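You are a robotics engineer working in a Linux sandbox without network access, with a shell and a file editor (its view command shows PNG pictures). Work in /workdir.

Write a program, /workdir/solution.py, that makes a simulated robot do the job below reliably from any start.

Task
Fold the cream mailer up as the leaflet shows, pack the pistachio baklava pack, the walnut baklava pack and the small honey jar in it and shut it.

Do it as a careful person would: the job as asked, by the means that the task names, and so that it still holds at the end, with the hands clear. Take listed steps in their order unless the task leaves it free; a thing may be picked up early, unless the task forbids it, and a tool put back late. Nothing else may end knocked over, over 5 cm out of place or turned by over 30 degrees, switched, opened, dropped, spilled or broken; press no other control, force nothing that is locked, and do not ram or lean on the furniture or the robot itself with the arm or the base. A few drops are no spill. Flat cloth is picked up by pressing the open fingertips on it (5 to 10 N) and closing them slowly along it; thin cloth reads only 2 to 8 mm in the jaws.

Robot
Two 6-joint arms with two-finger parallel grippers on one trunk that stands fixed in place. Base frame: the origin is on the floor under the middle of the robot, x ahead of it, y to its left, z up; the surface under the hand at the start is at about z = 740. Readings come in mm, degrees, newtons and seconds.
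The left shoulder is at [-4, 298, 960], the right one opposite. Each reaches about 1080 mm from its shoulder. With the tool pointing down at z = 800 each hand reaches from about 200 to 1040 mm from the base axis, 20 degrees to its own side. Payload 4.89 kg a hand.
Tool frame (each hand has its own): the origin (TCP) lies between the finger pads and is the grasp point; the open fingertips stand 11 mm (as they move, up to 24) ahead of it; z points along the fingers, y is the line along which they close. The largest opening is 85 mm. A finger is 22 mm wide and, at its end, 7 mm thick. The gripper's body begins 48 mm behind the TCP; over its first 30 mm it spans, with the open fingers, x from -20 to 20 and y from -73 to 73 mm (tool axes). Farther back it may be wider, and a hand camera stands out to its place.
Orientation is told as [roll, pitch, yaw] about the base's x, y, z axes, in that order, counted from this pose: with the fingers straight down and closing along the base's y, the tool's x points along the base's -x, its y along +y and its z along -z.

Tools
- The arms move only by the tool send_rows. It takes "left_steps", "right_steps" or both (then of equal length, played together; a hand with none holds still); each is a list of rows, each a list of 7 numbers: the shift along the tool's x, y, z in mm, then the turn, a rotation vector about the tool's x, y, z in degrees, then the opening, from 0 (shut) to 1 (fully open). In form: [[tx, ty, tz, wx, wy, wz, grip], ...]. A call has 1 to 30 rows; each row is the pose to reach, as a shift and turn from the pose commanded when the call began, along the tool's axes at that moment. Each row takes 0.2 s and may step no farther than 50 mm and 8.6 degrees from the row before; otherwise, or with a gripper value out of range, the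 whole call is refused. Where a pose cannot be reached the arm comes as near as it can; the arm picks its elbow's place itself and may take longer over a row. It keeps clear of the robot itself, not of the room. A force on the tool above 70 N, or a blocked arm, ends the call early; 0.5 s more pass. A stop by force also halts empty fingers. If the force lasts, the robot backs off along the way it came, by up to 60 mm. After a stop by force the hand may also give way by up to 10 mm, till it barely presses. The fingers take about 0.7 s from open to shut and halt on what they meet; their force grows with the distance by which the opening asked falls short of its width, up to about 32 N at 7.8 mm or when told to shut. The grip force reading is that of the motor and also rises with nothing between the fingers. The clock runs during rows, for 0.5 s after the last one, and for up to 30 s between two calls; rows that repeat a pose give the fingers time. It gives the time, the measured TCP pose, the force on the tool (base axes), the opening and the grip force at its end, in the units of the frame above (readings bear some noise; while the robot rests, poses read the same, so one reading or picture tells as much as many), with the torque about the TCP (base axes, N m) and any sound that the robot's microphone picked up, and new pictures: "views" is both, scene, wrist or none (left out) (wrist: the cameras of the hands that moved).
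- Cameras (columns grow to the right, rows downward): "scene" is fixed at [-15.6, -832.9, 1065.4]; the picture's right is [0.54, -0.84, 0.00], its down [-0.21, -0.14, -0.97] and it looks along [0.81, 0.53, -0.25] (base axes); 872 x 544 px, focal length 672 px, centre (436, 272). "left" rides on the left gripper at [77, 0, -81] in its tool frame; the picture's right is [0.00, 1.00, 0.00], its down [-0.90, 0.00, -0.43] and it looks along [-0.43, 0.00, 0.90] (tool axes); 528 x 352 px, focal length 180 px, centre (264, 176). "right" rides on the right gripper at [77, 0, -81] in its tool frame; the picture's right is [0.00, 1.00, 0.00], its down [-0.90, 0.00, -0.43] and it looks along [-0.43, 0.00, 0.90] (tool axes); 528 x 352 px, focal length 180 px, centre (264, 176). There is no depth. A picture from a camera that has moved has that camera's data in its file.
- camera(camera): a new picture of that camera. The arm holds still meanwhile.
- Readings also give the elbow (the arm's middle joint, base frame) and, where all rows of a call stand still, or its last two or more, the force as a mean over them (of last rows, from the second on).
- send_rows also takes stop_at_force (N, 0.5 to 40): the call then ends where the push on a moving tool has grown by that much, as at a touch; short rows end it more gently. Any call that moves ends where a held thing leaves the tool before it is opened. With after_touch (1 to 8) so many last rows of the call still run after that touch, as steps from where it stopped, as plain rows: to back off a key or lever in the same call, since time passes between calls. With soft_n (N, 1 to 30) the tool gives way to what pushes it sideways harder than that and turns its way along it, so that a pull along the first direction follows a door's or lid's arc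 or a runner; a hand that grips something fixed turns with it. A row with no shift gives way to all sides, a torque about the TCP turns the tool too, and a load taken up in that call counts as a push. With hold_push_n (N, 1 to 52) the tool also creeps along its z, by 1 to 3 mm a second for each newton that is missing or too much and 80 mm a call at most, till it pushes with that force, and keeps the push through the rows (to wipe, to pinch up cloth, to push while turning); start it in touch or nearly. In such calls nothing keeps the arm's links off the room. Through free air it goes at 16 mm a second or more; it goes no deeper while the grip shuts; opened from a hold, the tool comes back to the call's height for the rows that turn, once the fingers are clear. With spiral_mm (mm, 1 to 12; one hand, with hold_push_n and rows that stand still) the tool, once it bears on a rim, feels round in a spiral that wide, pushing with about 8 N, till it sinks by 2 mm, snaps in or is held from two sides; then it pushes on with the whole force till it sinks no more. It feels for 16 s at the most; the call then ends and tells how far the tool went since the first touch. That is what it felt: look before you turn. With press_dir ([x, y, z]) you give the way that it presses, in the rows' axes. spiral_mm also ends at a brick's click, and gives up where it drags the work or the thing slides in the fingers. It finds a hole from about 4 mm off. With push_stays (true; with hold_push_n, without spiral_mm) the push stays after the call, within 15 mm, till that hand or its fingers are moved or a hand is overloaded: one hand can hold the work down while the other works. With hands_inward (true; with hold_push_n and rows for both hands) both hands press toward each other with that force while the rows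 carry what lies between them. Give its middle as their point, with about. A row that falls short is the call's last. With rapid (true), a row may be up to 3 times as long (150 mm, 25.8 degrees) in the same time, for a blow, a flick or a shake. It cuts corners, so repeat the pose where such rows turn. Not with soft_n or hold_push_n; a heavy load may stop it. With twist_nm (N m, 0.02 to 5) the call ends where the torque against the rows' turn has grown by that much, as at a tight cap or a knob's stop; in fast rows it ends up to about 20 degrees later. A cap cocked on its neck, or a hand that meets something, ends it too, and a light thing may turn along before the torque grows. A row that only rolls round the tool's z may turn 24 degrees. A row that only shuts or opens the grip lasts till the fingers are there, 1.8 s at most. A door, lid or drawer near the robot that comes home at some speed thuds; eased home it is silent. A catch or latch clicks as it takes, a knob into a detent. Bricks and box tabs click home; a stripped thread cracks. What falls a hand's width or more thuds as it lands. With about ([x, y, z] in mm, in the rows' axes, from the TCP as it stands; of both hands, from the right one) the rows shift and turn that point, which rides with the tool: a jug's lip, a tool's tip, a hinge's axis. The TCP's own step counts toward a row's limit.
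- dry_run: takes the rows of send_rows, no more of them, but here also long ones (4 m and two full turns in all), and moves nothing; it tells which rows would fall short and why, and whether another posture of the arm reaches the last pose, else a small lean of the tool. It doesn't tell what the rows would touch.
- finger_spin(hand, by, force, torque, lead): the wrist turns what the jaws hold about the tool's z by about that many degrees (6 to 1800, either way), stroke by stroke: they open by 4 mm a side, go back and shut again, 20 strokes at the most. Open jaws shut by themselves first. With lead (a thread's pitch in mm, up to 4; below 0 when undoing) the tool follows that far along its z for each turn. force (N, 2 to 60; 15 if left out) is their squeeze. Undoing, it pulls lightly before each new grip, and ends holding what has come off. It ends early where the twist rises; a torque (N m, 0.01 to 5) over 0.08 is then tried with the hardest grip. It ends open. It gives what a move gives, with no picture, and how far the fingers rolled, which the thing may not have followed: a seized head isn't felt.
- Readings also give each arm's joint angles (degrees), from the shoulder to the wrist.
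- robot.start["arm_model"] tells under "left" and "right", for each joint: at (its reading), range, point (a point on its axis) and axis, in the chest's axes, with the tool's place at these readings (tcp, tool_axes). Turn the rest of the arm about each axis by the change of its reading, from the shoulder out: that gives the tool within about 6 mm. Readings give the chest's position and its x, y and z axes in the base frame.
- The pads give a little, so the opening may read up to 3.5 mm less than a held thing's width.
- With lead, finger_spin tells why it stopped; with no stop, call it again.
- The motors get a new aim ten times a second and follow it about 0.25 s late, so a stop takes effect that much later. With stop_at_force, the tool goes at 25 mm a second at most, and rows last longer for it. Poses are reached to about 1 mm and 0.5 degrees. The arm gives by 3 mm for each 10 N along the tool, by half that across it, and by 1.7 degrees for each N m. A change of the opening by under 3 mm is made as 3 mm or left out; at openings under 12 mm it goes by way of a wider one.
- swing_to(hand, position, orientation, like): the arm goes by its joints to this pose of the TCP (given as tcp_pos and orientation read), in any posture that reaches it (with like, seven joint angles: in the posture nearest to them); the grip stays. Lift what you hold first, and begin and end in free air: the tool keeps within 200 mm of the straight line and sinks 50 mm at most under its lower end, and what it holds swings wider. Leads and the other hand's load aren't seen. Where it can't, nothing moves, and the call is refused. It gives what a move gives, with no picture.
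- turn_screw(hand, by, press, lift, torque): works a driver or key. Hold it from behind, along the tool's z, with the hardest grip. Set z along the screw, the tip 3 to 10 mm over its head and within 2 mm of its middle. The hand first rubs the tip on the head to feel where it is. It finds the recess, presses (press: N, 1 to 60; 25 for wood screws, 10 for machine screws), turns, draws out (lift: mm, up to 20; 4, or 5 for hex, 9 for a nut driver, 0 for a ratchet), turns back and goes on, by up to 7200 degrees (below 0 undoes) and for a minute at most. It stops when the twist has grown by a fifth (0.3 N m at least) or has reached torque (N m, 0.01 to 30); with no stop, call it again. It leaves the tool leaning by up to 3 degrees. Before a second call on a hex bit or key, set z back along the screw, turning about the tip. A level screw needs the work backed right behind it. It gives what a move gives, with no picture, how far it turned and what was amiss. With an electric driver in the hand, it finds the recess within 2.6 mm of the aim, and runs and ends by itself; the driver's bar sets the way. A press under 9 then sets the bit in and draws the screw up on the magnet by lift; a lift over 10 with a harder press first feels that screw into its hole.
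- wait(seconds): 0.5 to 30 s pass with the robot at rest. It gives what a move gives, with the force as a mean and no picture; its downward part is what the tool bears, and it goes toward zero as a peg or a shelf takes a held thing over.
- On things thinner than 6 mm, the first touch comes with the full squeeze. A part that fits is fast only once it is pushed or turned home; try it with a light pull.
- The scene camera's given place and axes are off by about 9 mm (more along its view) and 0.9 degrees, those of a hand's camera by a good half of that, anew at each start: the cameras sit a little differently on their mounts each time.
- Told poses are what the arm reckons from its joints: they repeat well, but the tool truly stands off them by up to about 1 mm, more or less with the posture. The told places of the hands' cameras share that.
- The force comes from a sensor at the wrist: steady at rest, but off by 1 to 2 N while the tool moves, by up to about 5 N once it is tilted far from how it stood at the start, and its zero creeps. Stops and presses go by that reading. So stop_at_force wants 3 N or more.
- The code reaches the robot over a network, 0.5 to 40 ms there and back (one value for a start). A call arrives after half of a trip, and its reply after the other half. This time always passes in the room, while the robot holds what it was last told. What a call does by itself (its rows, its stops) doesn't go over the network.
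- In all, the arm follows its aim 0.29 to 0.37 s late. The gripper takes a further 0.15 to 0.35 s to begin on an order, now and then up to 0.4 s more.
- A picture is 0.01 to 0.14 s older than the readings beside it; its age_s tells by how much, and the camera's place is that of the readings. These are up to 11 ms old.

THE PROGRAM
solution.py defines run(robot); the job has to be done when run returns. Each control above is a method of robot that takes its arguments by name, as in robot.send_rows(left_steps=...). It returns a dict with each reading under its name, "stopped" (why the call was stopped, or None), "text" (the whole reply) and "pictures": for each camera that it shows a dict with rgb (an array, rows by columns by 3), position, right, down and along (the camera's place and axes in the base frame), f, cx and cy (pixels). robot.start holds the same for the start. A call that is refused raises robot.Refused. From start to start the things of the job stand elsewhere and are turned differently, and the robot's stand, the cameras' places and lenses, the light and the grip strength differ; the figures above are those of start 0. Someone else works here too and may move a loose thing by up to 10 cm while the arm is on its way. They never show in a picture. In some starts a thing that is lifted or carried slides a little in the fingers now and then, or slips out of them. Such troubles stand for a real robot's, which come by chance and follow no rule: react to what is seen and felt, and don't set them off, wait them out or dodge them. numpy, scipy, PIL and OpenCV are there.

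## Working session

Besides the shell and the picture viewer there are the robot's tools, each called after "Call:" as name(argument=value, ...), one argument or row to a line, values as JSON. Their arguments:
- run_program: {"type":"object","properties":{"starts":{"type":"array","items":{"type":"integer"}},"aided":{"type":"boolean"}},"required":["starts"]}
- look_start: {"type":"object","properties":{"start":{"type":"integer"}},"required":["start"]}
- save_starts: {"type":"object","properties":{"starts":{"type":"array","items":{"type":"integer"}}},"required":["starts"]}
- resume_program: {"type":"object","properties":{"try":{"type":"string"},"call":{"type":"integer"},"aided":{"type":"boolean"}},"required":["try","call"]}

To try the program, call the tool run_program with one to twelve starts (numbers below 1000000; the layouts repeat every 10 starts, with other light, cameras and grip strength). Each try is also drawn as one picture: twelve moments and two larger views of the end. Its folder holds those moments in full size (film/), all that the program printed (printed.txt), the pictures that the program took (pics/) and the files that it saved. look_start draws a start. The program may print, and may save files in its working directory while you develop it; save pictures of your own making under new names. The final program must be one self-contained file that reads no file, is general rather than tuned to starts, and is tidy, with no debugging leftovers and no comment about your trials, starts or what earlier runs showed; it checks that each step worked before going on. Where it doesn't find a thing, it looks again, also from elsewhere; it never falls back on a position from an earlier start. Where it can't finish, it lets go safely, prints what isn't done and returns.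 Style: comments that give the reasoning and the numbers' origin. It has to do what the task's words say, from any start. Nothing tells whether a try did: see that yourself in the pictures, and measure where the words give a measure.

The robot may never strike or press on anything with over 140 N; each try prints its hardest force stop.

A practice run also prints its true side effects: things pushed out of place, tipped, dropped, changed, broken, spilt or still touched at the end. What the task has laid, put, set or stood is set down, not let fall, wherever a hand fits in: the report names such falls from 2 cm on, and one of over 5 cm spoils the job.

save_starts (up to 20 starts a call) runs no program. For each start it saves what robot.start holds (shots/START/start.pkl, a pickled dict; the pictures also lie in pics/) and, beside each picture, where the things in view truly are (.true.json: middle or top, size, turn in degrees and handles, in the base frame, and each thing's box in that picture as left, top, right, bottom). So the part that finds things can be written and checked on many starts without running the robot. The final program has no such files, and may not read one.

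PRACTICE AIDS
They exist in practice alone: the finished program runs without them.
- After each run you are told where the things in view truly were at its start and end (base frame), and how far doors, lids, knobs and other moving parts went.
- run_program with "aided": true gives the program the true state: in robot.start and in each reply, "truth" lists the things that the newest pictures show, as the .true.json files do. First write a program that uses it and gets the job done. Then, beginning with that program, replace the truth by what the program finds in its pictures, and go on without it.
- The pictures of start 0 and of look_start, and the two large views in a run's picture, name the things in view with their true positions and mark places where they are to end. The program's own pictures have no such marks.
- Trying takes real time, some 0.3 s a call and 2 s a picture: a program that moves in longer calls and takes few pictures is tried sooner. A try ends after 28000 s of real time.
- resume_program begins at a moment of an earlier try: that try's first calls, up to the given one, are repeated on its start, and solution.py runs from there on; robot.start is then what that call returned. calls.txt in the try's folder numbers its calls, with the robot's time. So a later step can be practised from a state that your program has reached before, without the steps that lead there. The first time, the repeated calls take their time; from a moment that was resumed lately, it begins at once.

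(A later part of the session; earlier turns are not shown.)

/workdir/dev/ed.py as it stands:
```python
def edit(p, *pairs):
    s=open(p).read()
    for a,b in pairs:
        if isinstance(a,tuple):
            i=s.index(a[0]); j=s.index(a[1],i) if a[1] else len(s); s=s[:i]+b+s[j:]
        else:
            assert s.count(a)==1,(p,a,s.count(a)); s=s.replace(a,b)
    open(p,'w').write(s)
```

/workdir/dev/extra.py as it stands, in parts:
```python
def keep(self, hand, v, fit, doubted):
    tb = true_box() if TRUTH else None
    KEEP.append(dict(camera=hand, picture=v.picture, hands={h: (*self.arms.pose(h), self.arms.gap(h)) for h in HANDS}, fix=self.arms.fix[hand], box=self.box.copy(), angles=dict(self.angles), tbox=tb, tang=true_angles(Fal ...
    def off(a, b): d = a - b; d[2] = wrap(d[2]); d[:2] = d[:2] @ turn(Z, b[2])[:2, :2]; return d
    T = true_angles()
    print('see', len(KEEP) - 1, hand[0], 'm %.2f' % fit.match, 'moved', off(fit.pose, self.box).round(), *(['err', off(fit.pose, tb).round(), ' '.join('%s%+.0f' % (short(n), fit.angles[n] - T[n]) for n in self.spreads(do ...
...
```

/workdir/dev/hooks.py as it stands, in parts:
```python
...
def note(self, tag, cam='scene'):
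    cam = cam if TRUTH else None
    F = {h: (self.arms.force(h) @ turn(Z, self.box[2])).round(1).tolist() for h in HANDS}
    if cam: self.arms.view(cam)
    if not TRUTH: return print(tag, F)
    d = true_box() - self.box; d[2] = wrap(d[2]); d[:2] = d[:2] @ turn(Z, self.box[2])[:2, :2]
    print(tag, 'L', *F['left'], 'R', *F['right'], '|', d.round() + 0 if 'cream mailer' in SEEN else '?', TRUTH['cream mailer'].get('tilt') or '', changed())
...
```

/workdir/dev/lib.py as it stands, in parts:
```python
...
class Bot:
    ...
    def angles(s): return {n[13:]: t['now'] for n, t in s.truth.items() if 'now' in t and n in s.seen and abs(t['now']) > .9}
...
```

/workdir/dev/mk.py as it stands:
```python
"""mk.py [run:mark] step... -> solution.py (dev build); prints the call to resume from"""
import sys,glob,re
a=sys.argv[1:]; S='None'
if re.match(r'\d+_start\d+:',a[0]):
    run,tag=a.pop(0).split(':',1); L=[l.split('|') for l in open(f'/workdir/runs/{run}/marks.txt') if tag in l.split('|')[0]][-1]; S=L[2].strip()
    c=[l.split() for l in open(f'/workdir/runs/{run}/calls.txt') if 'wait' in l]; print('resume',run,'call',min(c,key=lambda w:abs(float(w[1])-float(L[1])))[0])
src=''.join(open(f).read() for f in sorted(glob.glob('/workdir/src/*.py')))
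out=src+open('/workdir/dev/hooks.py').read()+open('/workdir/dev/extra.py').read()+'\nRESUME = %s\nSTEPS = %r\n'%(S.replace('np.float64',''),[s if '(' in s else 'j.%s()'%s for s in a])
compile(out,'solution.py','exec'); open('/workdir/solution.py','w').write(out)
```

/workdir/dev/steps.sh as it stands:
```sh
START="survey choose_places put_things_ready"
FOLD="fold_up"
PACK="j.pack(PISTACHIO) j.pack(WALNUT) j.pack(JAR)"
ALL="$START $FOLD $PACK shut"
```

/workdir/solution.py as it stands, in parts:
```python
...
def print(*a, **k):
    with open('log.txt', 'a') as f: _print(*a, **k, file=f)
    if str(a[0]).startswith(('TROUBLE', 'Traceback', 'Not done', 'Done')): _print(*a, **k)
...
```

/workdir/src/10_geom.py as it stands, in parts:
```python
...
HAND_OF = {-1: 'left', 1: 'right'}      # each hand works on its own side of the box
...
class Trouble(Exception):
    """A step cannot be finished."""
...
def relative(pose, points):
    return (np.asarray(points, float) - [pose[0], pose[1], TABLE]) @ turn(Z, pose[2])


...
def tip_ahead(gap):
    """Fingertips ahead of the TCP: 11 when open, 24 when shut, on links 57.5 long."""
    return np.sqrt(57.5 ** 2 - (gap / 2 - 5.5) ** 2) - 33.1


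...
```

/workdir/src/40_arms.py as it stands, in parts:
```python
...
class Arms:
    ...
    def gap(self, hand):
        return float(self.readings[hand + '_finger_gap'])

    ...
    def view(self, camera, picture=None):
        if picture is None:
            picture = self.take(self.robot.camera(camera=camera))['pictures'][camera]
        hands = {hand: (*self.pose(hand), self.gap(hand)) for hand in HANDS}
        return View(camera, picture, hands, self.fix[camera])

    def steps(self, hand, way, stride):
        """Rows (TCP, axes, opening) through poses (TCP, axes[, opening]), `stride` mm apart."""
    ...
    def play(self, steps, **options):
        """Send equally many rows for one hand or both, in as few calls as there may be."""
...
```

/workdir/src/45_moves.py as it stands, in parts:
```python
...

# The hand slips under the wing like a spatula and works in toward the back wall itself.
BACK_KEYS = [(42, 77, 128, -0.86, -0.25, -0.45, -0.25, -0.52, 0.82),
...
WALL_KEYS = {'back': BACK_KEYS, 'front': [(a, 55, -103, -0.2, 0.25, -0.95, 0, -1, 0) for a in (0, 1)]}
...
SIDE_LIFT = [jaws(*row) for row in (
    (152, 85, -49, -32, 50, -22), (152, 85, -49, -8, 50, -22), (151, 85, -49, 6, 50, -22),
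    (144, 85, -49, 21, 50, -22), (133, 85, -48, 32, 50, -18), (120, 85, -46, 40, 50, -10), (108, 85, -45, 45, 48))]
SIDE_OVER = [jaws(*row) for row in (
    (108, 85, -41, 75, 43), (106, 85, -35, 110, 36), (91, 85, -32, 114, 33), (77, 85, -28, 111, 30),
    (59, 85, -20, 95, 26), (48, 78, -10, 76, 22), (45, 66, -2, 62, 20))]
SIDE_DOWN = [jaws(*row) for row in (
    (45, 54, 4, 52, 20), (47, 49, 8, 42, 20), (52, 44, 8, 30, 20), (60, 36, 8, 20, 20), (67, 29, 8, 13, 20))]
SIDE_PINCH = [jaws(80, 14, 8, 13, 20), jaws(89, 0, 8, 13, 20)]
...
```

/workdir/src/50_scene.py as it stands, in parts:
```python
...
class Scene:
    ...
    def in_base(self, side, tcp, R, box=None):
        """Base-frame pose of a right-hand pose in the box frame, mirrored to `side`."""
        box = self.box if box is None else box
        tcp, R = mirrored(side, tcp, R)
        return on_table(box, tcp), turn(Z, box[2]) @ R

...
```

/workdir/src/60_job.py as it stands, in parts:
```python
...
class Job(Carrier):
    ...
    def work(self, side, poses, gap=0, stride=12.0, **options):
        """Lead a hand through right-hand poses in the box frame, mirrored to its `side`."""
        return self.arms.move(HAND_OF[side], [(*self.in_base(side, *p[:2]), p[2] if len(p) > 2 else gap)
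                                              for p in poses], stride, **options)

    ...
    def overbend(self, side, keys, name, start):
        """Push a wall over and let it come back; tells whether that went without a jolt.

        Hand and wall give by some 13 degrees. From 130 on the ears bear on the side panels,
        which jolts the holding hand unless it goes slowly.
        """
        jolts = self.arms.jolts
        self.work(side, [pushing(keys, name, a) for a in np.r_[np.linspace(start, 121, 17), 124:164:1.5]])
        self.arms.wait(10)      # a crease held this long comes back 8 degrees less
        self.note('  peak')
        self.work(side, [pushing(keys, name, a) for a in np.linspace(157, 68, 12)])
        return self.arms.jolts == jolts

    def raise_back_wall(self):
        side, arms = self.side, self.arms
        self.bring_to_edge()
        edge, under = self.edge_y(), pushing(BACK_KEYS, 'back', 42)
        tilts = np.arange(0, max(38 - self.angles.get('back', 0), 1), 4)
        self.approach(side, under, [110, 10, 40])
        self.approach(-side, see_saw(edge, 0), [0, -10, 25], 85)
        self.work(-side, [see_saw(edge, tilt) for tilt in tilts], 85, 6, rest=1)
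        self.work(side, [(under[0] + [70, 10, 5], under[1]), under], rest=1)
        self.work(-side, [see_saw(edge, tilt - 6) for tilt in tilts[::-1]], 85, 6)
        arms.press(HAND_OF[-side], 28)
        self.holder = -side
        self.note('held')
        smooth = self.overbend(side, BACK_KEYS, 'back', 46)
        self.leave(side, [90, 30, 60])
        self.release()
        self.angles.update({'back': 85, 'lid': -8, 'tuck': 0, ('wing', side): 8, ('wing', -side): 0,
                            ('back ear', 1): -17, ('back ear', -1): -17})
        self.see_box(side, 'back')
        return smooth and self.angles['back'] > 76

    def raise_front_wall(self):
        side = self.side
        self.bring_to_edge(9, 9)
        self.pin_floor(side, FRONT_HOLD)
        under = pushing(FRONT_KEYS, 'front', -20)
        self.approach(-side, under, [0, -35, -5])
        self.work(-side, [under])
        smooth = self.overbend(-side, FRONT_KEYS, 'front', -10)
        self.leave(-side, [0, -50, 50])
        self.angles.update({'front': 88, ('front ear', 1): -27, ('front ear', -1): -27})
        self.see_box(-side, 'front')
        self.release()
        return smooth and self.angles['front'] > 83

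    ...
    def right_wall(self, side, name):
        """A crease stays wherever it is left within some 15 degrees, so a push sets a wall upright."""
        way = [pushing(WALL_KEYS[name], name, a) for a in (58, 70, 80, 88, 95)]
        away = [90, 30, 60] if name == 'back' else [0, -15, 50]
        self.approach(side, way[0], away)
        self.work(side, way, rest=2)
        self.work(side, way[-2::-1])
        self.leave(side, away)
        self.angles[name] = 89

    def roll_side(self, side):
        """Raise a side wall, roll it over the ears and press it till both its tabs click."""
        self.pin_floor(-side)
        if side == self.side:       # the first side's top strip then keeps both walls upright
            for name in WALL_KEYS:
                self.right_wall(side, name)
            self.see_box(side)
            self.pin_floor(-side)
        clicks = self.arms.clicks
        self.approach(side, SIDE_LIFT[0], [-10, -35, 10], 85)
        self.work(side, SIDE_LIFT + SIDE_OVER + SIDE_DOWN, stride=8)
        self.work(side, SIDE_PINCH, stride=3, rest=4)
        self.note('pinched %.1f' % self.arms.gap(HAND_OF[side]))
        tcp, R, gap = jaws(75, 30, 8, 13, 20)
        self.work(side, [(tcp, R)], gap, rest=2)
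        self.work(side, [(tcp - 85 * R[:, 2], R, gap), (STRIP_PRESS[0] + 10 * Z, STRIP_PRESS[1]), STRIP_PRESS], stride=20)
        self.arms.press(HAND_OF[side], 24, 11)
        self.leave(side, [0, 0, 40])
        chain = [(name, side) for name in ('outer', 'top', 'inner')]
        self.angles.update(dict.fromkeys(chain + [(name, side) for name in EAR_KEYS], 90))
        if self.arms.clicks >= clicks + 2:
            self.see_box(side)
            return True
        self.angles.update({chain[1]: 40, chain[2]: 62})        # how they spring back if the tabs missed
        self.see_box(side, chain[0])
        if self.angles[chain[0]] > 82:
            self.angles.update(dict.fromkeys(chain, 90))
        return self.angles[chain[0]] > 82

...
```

```bash
cd /workdir && cat dev/crop.py; ls runs/055_start21/pics/*scene.png | tr '\n' ' '; awk '$2>395 && $2<440' runs/055_start21/calls.txt | cut -c1-150; awk '{print}' runs/049_start21/calls.txt | sed -n '1,2p'
```

```text
import sys
from PIL import Image
f,x0,y0,x1,y1,z=sys.argv[1],*map(int,sys.argv[2:7])
Image.open(f).crop((x0,y0,x1,y1)).resize(((x1-x0)*z,(y1-y0)*z),Image.BICUBIC).save('/tmp/c.png')
runs/055_start21/pics/000_scene.png runs/055_start21/pics/119_scene.png runs/055_start21/pics/125_scene.png runs/055_start21/pics/157_scene.png runs/055_start21/pics/222_scene.png runs/055_start21/pics/246_scene.png runs/055_start21/pics/276_scene.png 181 397.7 s send_rows
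182 404.4 s send_rows
183 409.8 s send_rows
184 411.8 s send_rows
185 411.8 s camera
186 413.1 s send_rows
187 414.4 s send_rows
188 416.3 s send_rows
189 419.1 s send_rows
190 420.4 s send_rows
191 422.6 s send_rows
192 422.6 s camera
193 430.3 s send_rows
194 434.3 s send_rows
195 436.0 s send_rows
196 438.1 s send_rows
1 3.5 s send_rows
2 6.4 s send_rows
```

```bash
cd /workdir && python3 - <<'E'
from PIL import Image
import glob
a=Image.open('runs/055_start21/pics/222_scene.png').crop((200,150,600,450)).resize((800,600),Image.BICUBIC)
fs=sorted(glob.glob('runs/049_start21/pics/*scene.png')); print(fs)
b=Image.open(fs[4]).crop((200,150,600,450)).resize((800,600),Image.BICUBIC)
o=Image.new('RGB',(1600,600)); o.paste(a,(0,0)); o.paste(b,(800,0)); o.save('/tmp/c.png')
E
git log --oneline 2>/dev/null | head -3; diff <(sed -n '/def roll_side/,/def fold_up/p' runs/049_start21/solution.py) <(sed -n '/def roll_side/,/def fold_up/p' src/60_job.py) | head -60;  diff <(sed -n '/    def play/,/    def move/p' runs/049_start21/solution.py) <(sed -n '/    def play/,/    def move/p' src/40_arms.py)
```

```text
['runs/049_start21/pics/000_scene.png', 'runs/049_start21/pics/132_scene.png', 'runs/049_start21/pics/136_scene.png', 'runs/049_start21/pics/166_scene.png', 'runs/049_start21/pics/232_scene.png', 'runs/049_start21/pics/251_scene.png', 'runs/049_start21/pics/347_scene.png', 'runs/049_start21/pics/349_scene.png', 'runs/049_start21/pics/362_scene.png', 'runs/049_start21/pics/366_scene.png', 'runs/049_start21/pics/370_scene.png', 'runs/049_start21/pics/376_scene.png', 'runs/049_start21/pics/378_scene.png', 'runs/049_start21/pics/383_scene.png']
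2a3,9
>         self.pin_floor(-side)
>         if side == self.side:       # the first side's top strip then keeps both walls upright
>             for name in WALL_KEYS:
>                 self.right_wall(side, name)
>             self.see_box(side)
>             self.pin_floor(-side)
>         clicks = self.arms.clicks
10c17
<         print(self.arms.press(HAND_OF[side], 24, 11).get('heard'))
---
>         self.arms.press(HAND_OF[side], 24, 11)
12,14c19,28
<         self.angles.update({(name, side): 90 for name in ('outer', 'top', 'inner', 'front ear', 'back ear')})
<         self.see_box(side)
<         return True
---
>         chain = [(name, side) for name in ('outer', 'top', 'inner')]
>         self.angles.update(dict.fromkeys(chain + [(name, side) for name in EAR_KEYS], 90))
>         if self.arms.clicks >= clicks + 2:
>             self.see_box(side)
>             return True
>         self.angles.update({chain[1]: 40, chain[2]: 62})        # how they spring back if the tabs missed
>         self.see_box(side, chain[0])
>         if self.angles[chain[0]] > 82:
>             self.angles.update(dict.fromkeys(chain, 90))
>         return self.angles[chain[0]] > 82
22c22
<             if 'left the tool' in str(stopped) and all(self.load[hand] is None for hand in steps):
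---
>             if 'left the tool' in str(stopped) and not any(map(self.has_lost, steps)):
```

View /tmp/c.png

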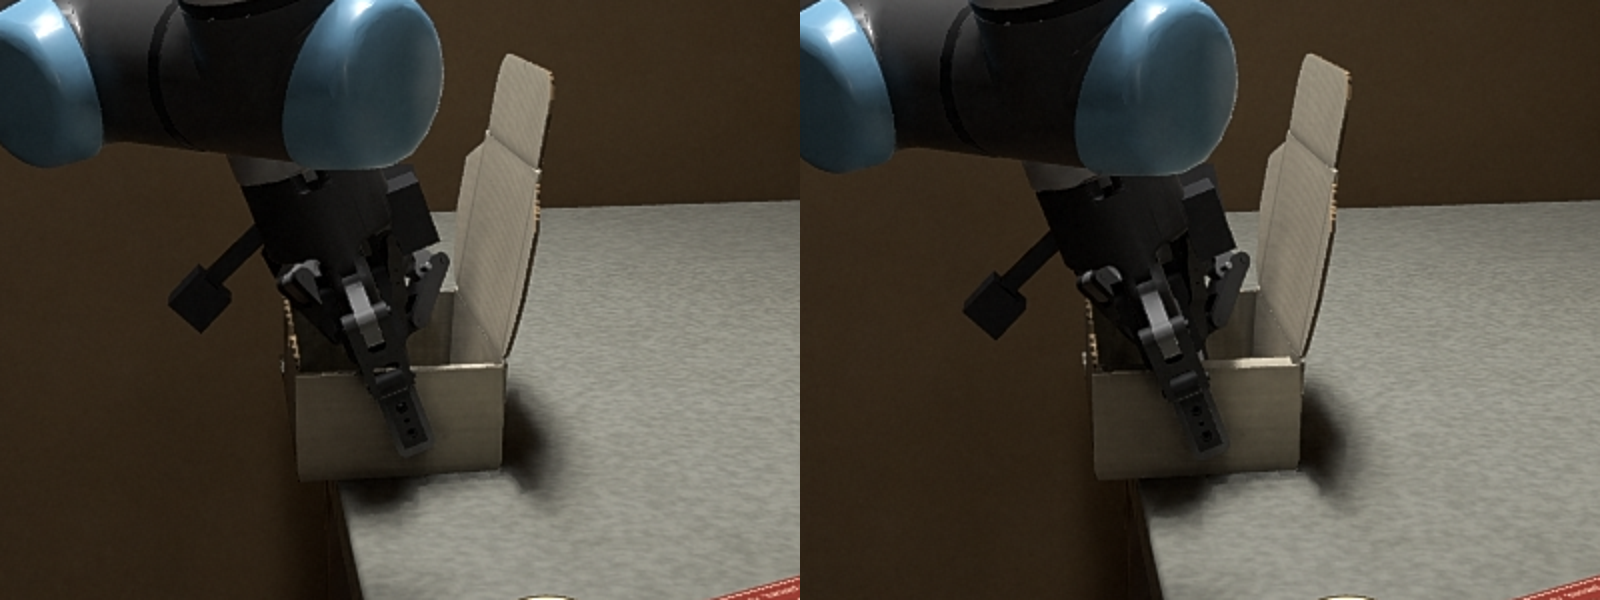

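```bash
cd /workdir && python3 - <<'E'
exec(open('/workdir/dev/load.py').read())
K=pickle.load(open('runs/055_start21/keep.pkl','rb')); print(K[12]['fit'][0],K[12]['tbox'],K[12]['tang'])
E
cat >> dev/extra.py <<'E'
def slow_roll(j, side, box=None, every=3):
    if box: j.box = np.array(box)
    h = HAND_OF[side]; a = j.arms; a.opening[h] = 85
    rows = a.steps(h, [(*j.in_base(side, *p[:2]), p[2]) for p in SIDE_LIFT + SIDE_OVER + SIDE_DOWN + SIDE_PINCH], 8)
    for i in [24] + list(range(24 + every, len(rows) + every, every)):
        part = rows[:i] if i == 24 else rows[i - every:i]
        a.play({h: part}); a.view(h); p, R, g = part[-1]
        j.note('row %d tip %s want %.0f gap %.1f' % (i, relative(j.box, p + tip_ahead(g) * R[:, 2]) - [side * g / 2, 0, 0], g, a.gap(h)), h)
E
python3 dev/mk.py 055_start21:ears "slow_roll(j,1,pickle.load(open('/workdir/runs/055_start21/keep.pkl','rb'))[12]['fit'][0].tolist())"
```

```text
[ 628.6 -286.  -135.1] [ 629. -285. -135.] {('front ear', 1): 91.7, 'front': 92.4, ('outer', 1): 0.0, ('top', 1): -0.0, ('inner', 1): -0.0, ('front ear', -1): 91.1, ('back ear', 1): 88.9, 'back': 85.6, ('outer', -1): 0.0, ('top', -1): 0.0, ('back ear', -1): 89.9, ('inner', -1): -0.0, 'lid': -6.4, ('wing', 1): 9.0, ('wing', -1): 0.0, 'tuck': -0.0}
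resume 055_start21 call 170
```

```bash
cd /workdir && python3 dev/mk.py 055_start21:ears "slow_roll(j,1,[628.6,-286.0,-135.1])"
```

```text
resume 055_start21 call 170
```

Call:
resume_program(
  try="055_start21",
  call=181,
  aided=true,
)

```text
start 21: the program ran to its end; ended at 419 s after 34 calls; force stops 0; side effects: gift box is still touched; gift box right side is still touched; gift box right inner is still touched; picture: runs/056_start21/film.png
truly, at the start (base frame, mm): cream mailer middle [747.0, -359.0, 741.0], turned -119.0 degrees; pistachio baklava pack middle [940.0, -162.0, 754.0], turned 164.0 degrees; cream mailer inside top [750.0, -361.0, 743.0], turned -119.0 degrees; walnut baklava pack middle [988.0, -287.0, 754.0], turned -177.0 degrees; small honey jar middle [407.0, -549.0, 756.0], turned 0.0 degrees; cream mailer right front ear middle [616.0, -418.0, 741.0], turned to -0.0 degrees (shut 90.0, open 0.0); cream mailer right inner wall middle [654.0, -526.0, 741.0], turned to 0.0 degrees (shut 90.0, open 0.0); cream mailer right wall top middle [670.0, -497.0, 741.0], turned to 0.0 degrees (shut 90.0, open 0.0); cream mailer right outer wall middle [687.0, -468.0, 741.0], turned to -0.0 degrees (shut 90.0, open 0.0); cream mailer front wall middle [671.0, -317.0, 741.0], turned to 0.0 degrees (shut 90.0, open 0.0); cream mailer right back ear middle [766.0, -501.0, 741.0], turned to 0.0 degrees (shut 90.0, open 0.0); cream mailer left front ear middle [728.0, -217.0, 741.0], turned to -0.0 degrees (shut 90.0, open 0.0)
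truly, at the end (base frame, mm): cream mailer middle [628.0, -286.0, 741.0], turned -135.0 degrees; pistachio baklava pack middle [627.0, -650.0, 754.0], turned 158.0 degrees; cream mailer inside top [631.0, -289.0, 743.0], turned -135.0 degrees; walnut baklava pack middle [485.0, -622.0, 754.0], turned 154.0 degrees; small honey jar middle [407.0, -549.0, 756.0], turned 0.0 degrees; cream mailer right outer wall middle [561.0, -352.0, 772.0], turned to 88.4 degrees (shut 90.0, open 0.0); cream mailer right inner wall middle [581.0, -333.0, 781.0], turned to 36.9 degrees (shut 90.0, open 0.0); cream mailer right wall top middle [563.0, -350.0, 802.0], turned to 97.7 degrees (shut 90.0, open 0.0); cream mailer right back ear middle [587.0, -373.0, 772.0], turned to 89.3 degrees (shut 90.0, open 0.0); cream mailer right front ear middle [542.0, -327.0, 770.0], turned to 89.4 degrees (shut 90.0, open 0.0); cream mailer back wall middle [669.0, -328.0, 772.0], turned to 86.0 degrees (shut 90.0, open 0.0); cream mailer front wall middle [588.0, -246.0, 772.0], turned to 91.0 degrees (shut 90.0, open 0.0); cream mailer left back ear middle [715.0, -246.0, 772.0], turned to 89.8 degrees (shut 90.0, open 0.0); cream mailer left front ear middle [670.0, -201.0, 770.0], turned to 91.1 degrees (shut 90.0, open 0.0); cream mailer right lid wing middle [601.0, -407.0, 858.0], turned to 8.9 degrees (shut 90.0, open 0.0); cream mailer left outer wall middle [716.0, -199.0, 742.0], turned to 0.0 degrees (shut 90.0, open 0.0)
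truly, parts that move: cream mailer right front ear turns from 90 (shut) to 0 (open) degrees: -0 at the start, -59.7 to 163.8 on the way, 89.4 at the end; cream mailer right inner wall turns from 90 (shut) to 0 (open) degrees: 0 at the start, -0.1 to 36.9 on the way, 36.9 at the end; cream mailer right wall top turns from 90 (shut) to 0 (open) degrees: 0 at the start, 0 to 97.8 on the way, 97.7 at the end; cream mailer right outer wall turns from 90 (shut) to 0 (open) degrees: -0 at the start, -0 to 90.5 on the way, 88.4 at the end; cream mailer front wall turns from 90 (shut) to 0 (open) degrees: 0 at the start, 0 to 155.2 on the way, 91 at the end; cream mailer right back ear turns from 90 (shut) to 0 (open) degrees: 0 at the start, -27.3 to 160.2 on the way, 89.3 at the end; cream mailer left front ear turns from 90 (shut) to 0 (open) degrees: -0 at the start, -59.7 to 163 on the way, 91.1 at the end; cream mailer back wall turns from 90 (shut) to 0 (open) degrees: -0 at the start, -1.5 to 146.2 on the way, 86 at the end
```

```bash
cd /workdir; d=$(ls -d runs/*_start21 | tail -1); cut -c1-220 $d/log.txt; ls $d/pics/*right.png | tr '\n' ' '
```

```text
row 24 tip [107.6 -39.8  82. ] want 85 gap 85.1 L 0.0 -0.3 29.6 R 0.1 0.2 0.2 | [-1.  0.  0.]  back=85 front=92 beL=90 iR=1 feL=91 tR=2 feR=92 oR=88 lid=-6 beR=89
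row 27 tip [106.4 -36.2 103. ] want 85 gap 85.1 L 0.1 -0.3 29.6 R 0.1 0.6 0.3 | [-1.  0.  0.]  iR=3
row 30 tip [ 91. -32. 114.] want 85 gap 84.7 L 0.3 -0.3 29.7 R 0.4 1.3 0.6 | [-1.  0.  0.]  iR=7 tR=8 oR=90 wR=9
row 33 tip [ 72.5 -26.  107. ] want 85 gap 85.1 L 0.1 -0.3 29.9 R 1.3 -0.6 1.7 | [-1.  0.  0.]  iR=13 tR=21 beR=91
row 36 tip [ 59. -20.  95.] want 85 gap 85.5 L 0.1 0.1 29.7 R 1.5 -1.1 1.8 | [-1.  0.  0.]  tR=39
row 39 tip [ 48. -10.  76.] want 78 gap 78.8 L 0.4 -0.1 29.7 R 0.1 0.6 2.1 | [-1.  0.  0.]  iR=11 tR=66
row 42 tip [45.   1.  56.9] want 60 gap 63.3 L 1.1 0.5 31.2 R -4.0 -1.4 7.4 | [-1.  0.  0.]  iR=16 tR=77 oR=88 beR=89
row 45 tip [47.  8. 42.] want 49 gap 54.4 L 0.8 0.9 30.7 R 5.9 -2.5 12.6 | [-1.  0.  0.]  
row 48 tip [56.  8. 25.] want 40 gap 50.7 L 0.5 1.3 30.4 R 3.6 2.6 29.7 | [-1.  0.  0.]  iR=21 tR=72 oR=89
row 51 tip [80.  8. 13.] want 14 gap 45.9 L 1.7 0.0 31.4 R -16.8 3.9 10.4 | [-1.  0.  0.]  front=91 iR=35 tR=98 feR=89 oR=88
row 54 tip [89.  8. 13.] want 0 gap 45.5 L 3.4 -0.1 31.6 R -20.0 2.2 10.1 | [0. 0. 0.]  iR=36
== slow_roll(j,1,[628.6,-286.0,-135.1]) 418.1
runs/056_start21/pics/220_right.png runs/056_start21/pics/221_right.png runs/056_start21/pics/224_right.png runs/056_start21/pics/225_right.png runs/056_start21/pics/227_right.png runs/056_start21/pics/228_right.png runs/056_start21/pics/230_right.png runs/056_start21/pics/231_right.png runs/056_start21/pics/233_right.png runs/056_start21/pics/234_right.png runs/056_start21/pics/236_right.png runs/056_start21/pics/237_right.png runs/056_start21/pics/239_right.png runs/056_start21/pics/240_right.png runs/056_start21/pics/242_right.png runs/056_start21/pics/243_right.png runs/056_start21/pics/245_right.png runs/056_start21/pics/246_right.png runs/056_start21/pics/248_right.png runs/056_start21/pics/249_right.png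 runs/056_start21/pics/251_right.png runs/056_start21/pics/252_right.png 
```

```bash
cd /workdir && python3 - <<'E'
exec(open('/workdir/dev/load.py').read())
import glob
for f in sorted(glob.glob('runs/04[89]*/keep.pkl')+glob.glob('runs/05*/keep.pkl')):
    K=[k for k in pickle.load(open(f,'rb')) if 'fit' in k and 'front' in k['fit'][1] and k['angles'].get(('inner',1),0)+k['angles'].get(('inner',-1),0)==0]
    if K: print(f[5:16],' '.join('%.1f%+.0f/%.1f%+.0f'%(k['tang']['front'],k['fit'][1]['front']-k['tang']['front'],k['tang']['back'],k['fit'][1]['back']-k['tang']['back']) for k in K))
E
grep -h "peak" runs/04[89]*/log.txt runs/05*/log.txt | cut -c1-130; sed -n '/^def fit_mailer/,$p' src/37_folded.py
```

```text
048_start3/ 90.9-3/83.5+1 90.9-1/83.4+1 90.9-1/77.2+3 83.8-1/77.2+2 83.8-1/77.2+2 83.8-1/76.5+2 84.5-1/76.5+2 91.5-2/85.9+1
048_start6/ 89.5-2/81.3+2 89.5-1/81.1+2 89.5-1/75.5+3 83.3-0/75.4+2 83.3-2/75.4+2 83.3-2/74.9+2 84.4-2/74.9+2 90.1-2/84.4+1
049_start20 90.2-2/83.1+2 90.2-2/82.7+2 90.2-2/77.0+4 84.0-1/77.0+3 84.0-2/76.9+3 84.0-2/75.1+3 84.5-2/75.1+2 90.8-2/85.9+2
049_start21 91.3-1/82.3+1 91.3-1/82.1+1 91.3-1/76.4+2 83.6-1/76.4+1 83.6-1/76.3+1 83.6-2/76.1+1 85.5-2/76.1+1 91.9-2/85.5+2
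049_start24 78.8+2/81.7+2 78.8-1/81.7+2 78.7-2/76.9+3 73.5-1/76.9+2 73.5-1/76.9+2 73.5-2/76.8+3 71.8-1/76.8+3 79.2+5/85.4+3
049_start26 91.2-1/82.7+1 91.2-1/82.6+1 91.2-1/76.9+3 85.1-1/76.9+2 85.1-2/76.8+2 85.1-2/75.5+2 85.2-2/75.5+1 91.8-2/84.3+2
049_start29 89.9-2/80.2+3 89.8-1/79.9+3 89.8-1/73.8+5 83.6-1/73.8+4 83.6-1/73.8+4 83.6-1/75.5+3 83.0-1/75.5+3 90.5-2/83.4+3
055_start21 92.5-1/82.9+0 92.5-1/82.9-0 92.5-1/77.5+1 85.8-1/77.5+1 85.8-2/77.4+1 85.8-2/76.5+1 86.0-2/76.5+1 92.4-2/85.6+1
  peak L -4.5 -2.9 27.9 R 5.6 5.7 18.7 | [ 1. -5.  0.]  beR=-29 back=147 wR=8 beL=-29 lid=-23
  peak L -4.3 -3.9 28.5 R 7.8 6.0 17.3 | [ 1. -6. -1.]  beR=-29 back=147 wR=8 lid=-21 beL=-29
  peak L -0.8 -7.3 8.2 R 2.5 2.0 29.9 | [ 1.  3. -1.]  feR=-53 front=153 back=84 feL=-53
  peak L -4.7 4.4 18.2 R 3.5 -1.8 27.0 | [-2. -8.  3.]  beR=-23 back=145 lid=-17 beL=-23 wL=9
  peak L -0.8 -1.1 29.9 R 0.8 -6.8 7.7 | [-1.  2.  0.]  front=151 feL=-44 feR=-44
  peak L -2.8 -2.7 27.6 R 4.6 4.6 18.6 | [ 1. -7. -2.]  beR=-28 back=147 beL=-28 lid=-20 wR=9
  peak L 1.4 -6.8 8.9 R 1.5 2.9 30.4 | [-1.  4. -1.]  feR=-49 oR=1 front=152 feL=-49 back=83
  peak L -4.2 -3.0 28.1 R 7.6 5.0 18.0 | [ 1. -6. -3.]  beR=-28 back=146 beL=-28 lid=-18 wR=9
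  peak L -0.6 -5.9 10.3 R 1.9 1.8 29.0 | [1. 2. 0.]  feR=-55 front=154 feL=-55
  peak L -5.4 -0.1 28.2 R 8.1 1.7 20.6 | [-1. -5. -1.]  beR=-27 wR=9 back=146 lid=-18 beL=-27
  peak L -1.6 -0.8 1.9 R 1.2 -2.9 5.6 | [-1.  5. -1.]  feR=-6 front=136 feL=-6 back=82
  peak L -6.1 2.2 16.3 R 4.4 -7.1 27.1 | [-1. -7.  3.]  beR=-26 back=146 lid=-18 beL=-26 wL=9
  peak L -1.3 -1.1 30.0 R 0.3 -9.0 9.9 | [-1.  2.  0.]  feR=-54 front=154 feL=-54
  peak L -2.4 2.7 17.0 R 3.1 -1.2 27.4 | [-3. -8.  2.]  beR=-18 beL=-18 back=143 lid=-13 wL=9
  peak L -0.4 0.3 29.5 R -1.1 -6.5 8.4 | [-2.  2.  0.]  feR=-47 feL=-47 front=152
peak L -1.1 -1.5 2.3 R 1.3 -2.3 6.0 | [-1.  6. -1.]  feR=-9 front=138 back=82 feL=-9
peak L -1.5 -12.7 9.6 R -0.1 -0.1 28.3 | [0. 0. 0.]  feR=-36 front=150 feL=-36
  peak L -5.3 -2.3 27.6 R 5.8 2.4 19.3 | [ 1. -6. -3.]  beR=-27 back=146 beL=-27 lid=-19 wR=9
  peak L -1.2 -7.1 9.3 R 0.1 0.7 31.6 | [0. 1. 1.]  feR=-60 front=155 feL=-60
def fit_mailer(view, pose, expected, spreads, reach=120, turns=range(-30, 31, 3)):
    """The mailer within `reach` of a pose; `spreads` tells how far which angles may fall short."""
    outline = Outline(view, pose, expected)
    if outline.count < 30:
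        return Fit(pose, expected, 0.0, 0.0)
    starts = [pose] + outline.best_poses(pose, expected, reach, turns, 4)
    fit = max((refine(view, start, expected, spreads) for start in starts), key=lambda fit: fit.evidence)
    for name in (name for name in NAMES if spreads.get(name, 0) > 8):
        trials = [{**fit.angles, name: expected[name] + off} for off in np.arange(-spreads[name], 25, 3)]
        trial = max(trials, key=lambda a: Outline(view, fit.pose, a, with_children(name)).evidence(fit.pose, a, 1.0))
        if abs(trial[name] - fit.angles[name]) > 4:
            other = refine(view, fit.pose, trial, spreads)
            fit = other if other.evidence > fit.evidence + 3 else fit
    return fit
```

```bash
cd /workdir && cat > /tmp/e.py <<'E'
exec(open('dev/ed.py').read())
edit('src/45_moves.py',
("# The hand slips under the wing like a spatula",
 """# A side wall only rolls in between walls that stand at 83 to 91.5 degrees: the ears of a wall
# that leans out jam its top, and a wall that leans in catches its inner layer. These are the
# angles to which the hands go for that; hand and wall give by 9 (front) and 19 (back) of them.
OVERBEND = {'back': 165, 'front': 160}

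# The hand slips under the wing like a spatula"""))
edit('src/60_job.py',
('''        Hand and wall give by some 13 degrees. From 130 on the ears bear on the side panels,
        which jolts the holding hand unless it goes slowly.
''','''        From 130 degrees on the ears bear on the side panels, which jolts the holding hand
        unless it goes slowly. A wall that has been up before, but fell short, goes farther.
'''),
("        jolts = self.arms.jolts\n","        jolts, peak = self.arms.jolts, OVERBEND[name] + 2 * (self.angles.get(name, 0) > 79)\n"),
("np.r_[np.linspace(start, 121, 17), 124:164:1.5]","np.r_[np.linspace(start, 121, 17), 124:peak:27j]"),
("np.linspace(157, 68, 12)","np.linspace(peak - 7, 68, 12)"),
("self.angles['back'] > 76","self.angles['back'] > 81"),
("'front': 88, ('front ear', 1): -27","'front': 87, ('front ear', 1): -27"),
("        self.angles[name] = 89\n","        self.angles[name] = 87\n"),
("""            for name in WALL_KEYS:
                self.right_wall(side, name)
""","""            for name in WALL_KEYS:
                if self.angles[name] < 83.5:
                    self.right_wall(side, name)
"""),
("        self.work(side, SIDE_LIFT + SIDE_OVER + SIDE_DOWN, stride=8)\n",
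"""        if self.work(side, SIDE_LIFT + SIDE_OVER + SIDE_DOWN, stride=8, stop_at_force=25)['stopped']:
            raise Trouble('a side wall sticks as it is rolled over')
        self.note('rolled')
"""),
("""        if self.angles[chain[0]] > 82:
            self.angles.update(dict.fromkeys(chain, 90))
        return self.angles[chain[0]] > 82
""","""        outer = self.angles[chain[0]]
        if 20 < outer <= 82:        # the finger's path only suits a side that lies flat
            raise Trouble("a side wall's tabs do not catch")
        self.angles.update(dict.fromkeys(chain, 90 if outer > 82 else 0))
        return outer > 82
"""))
E
python3 /tmp/e.py; . dev/steps.sh; python3 dev/mk.py $ALL; python3 dev/sim.py 1 | cut -c1-200
```

```text
1 ok cpu 8 draws 0 {'reach': 23, 'spin': 38, 'stray': (-131, 'fold_up/raise_back_wall/bring_to_edge/slide_blank/travel'), 'arm-arm': 42, 'arm-hand': 52}
```

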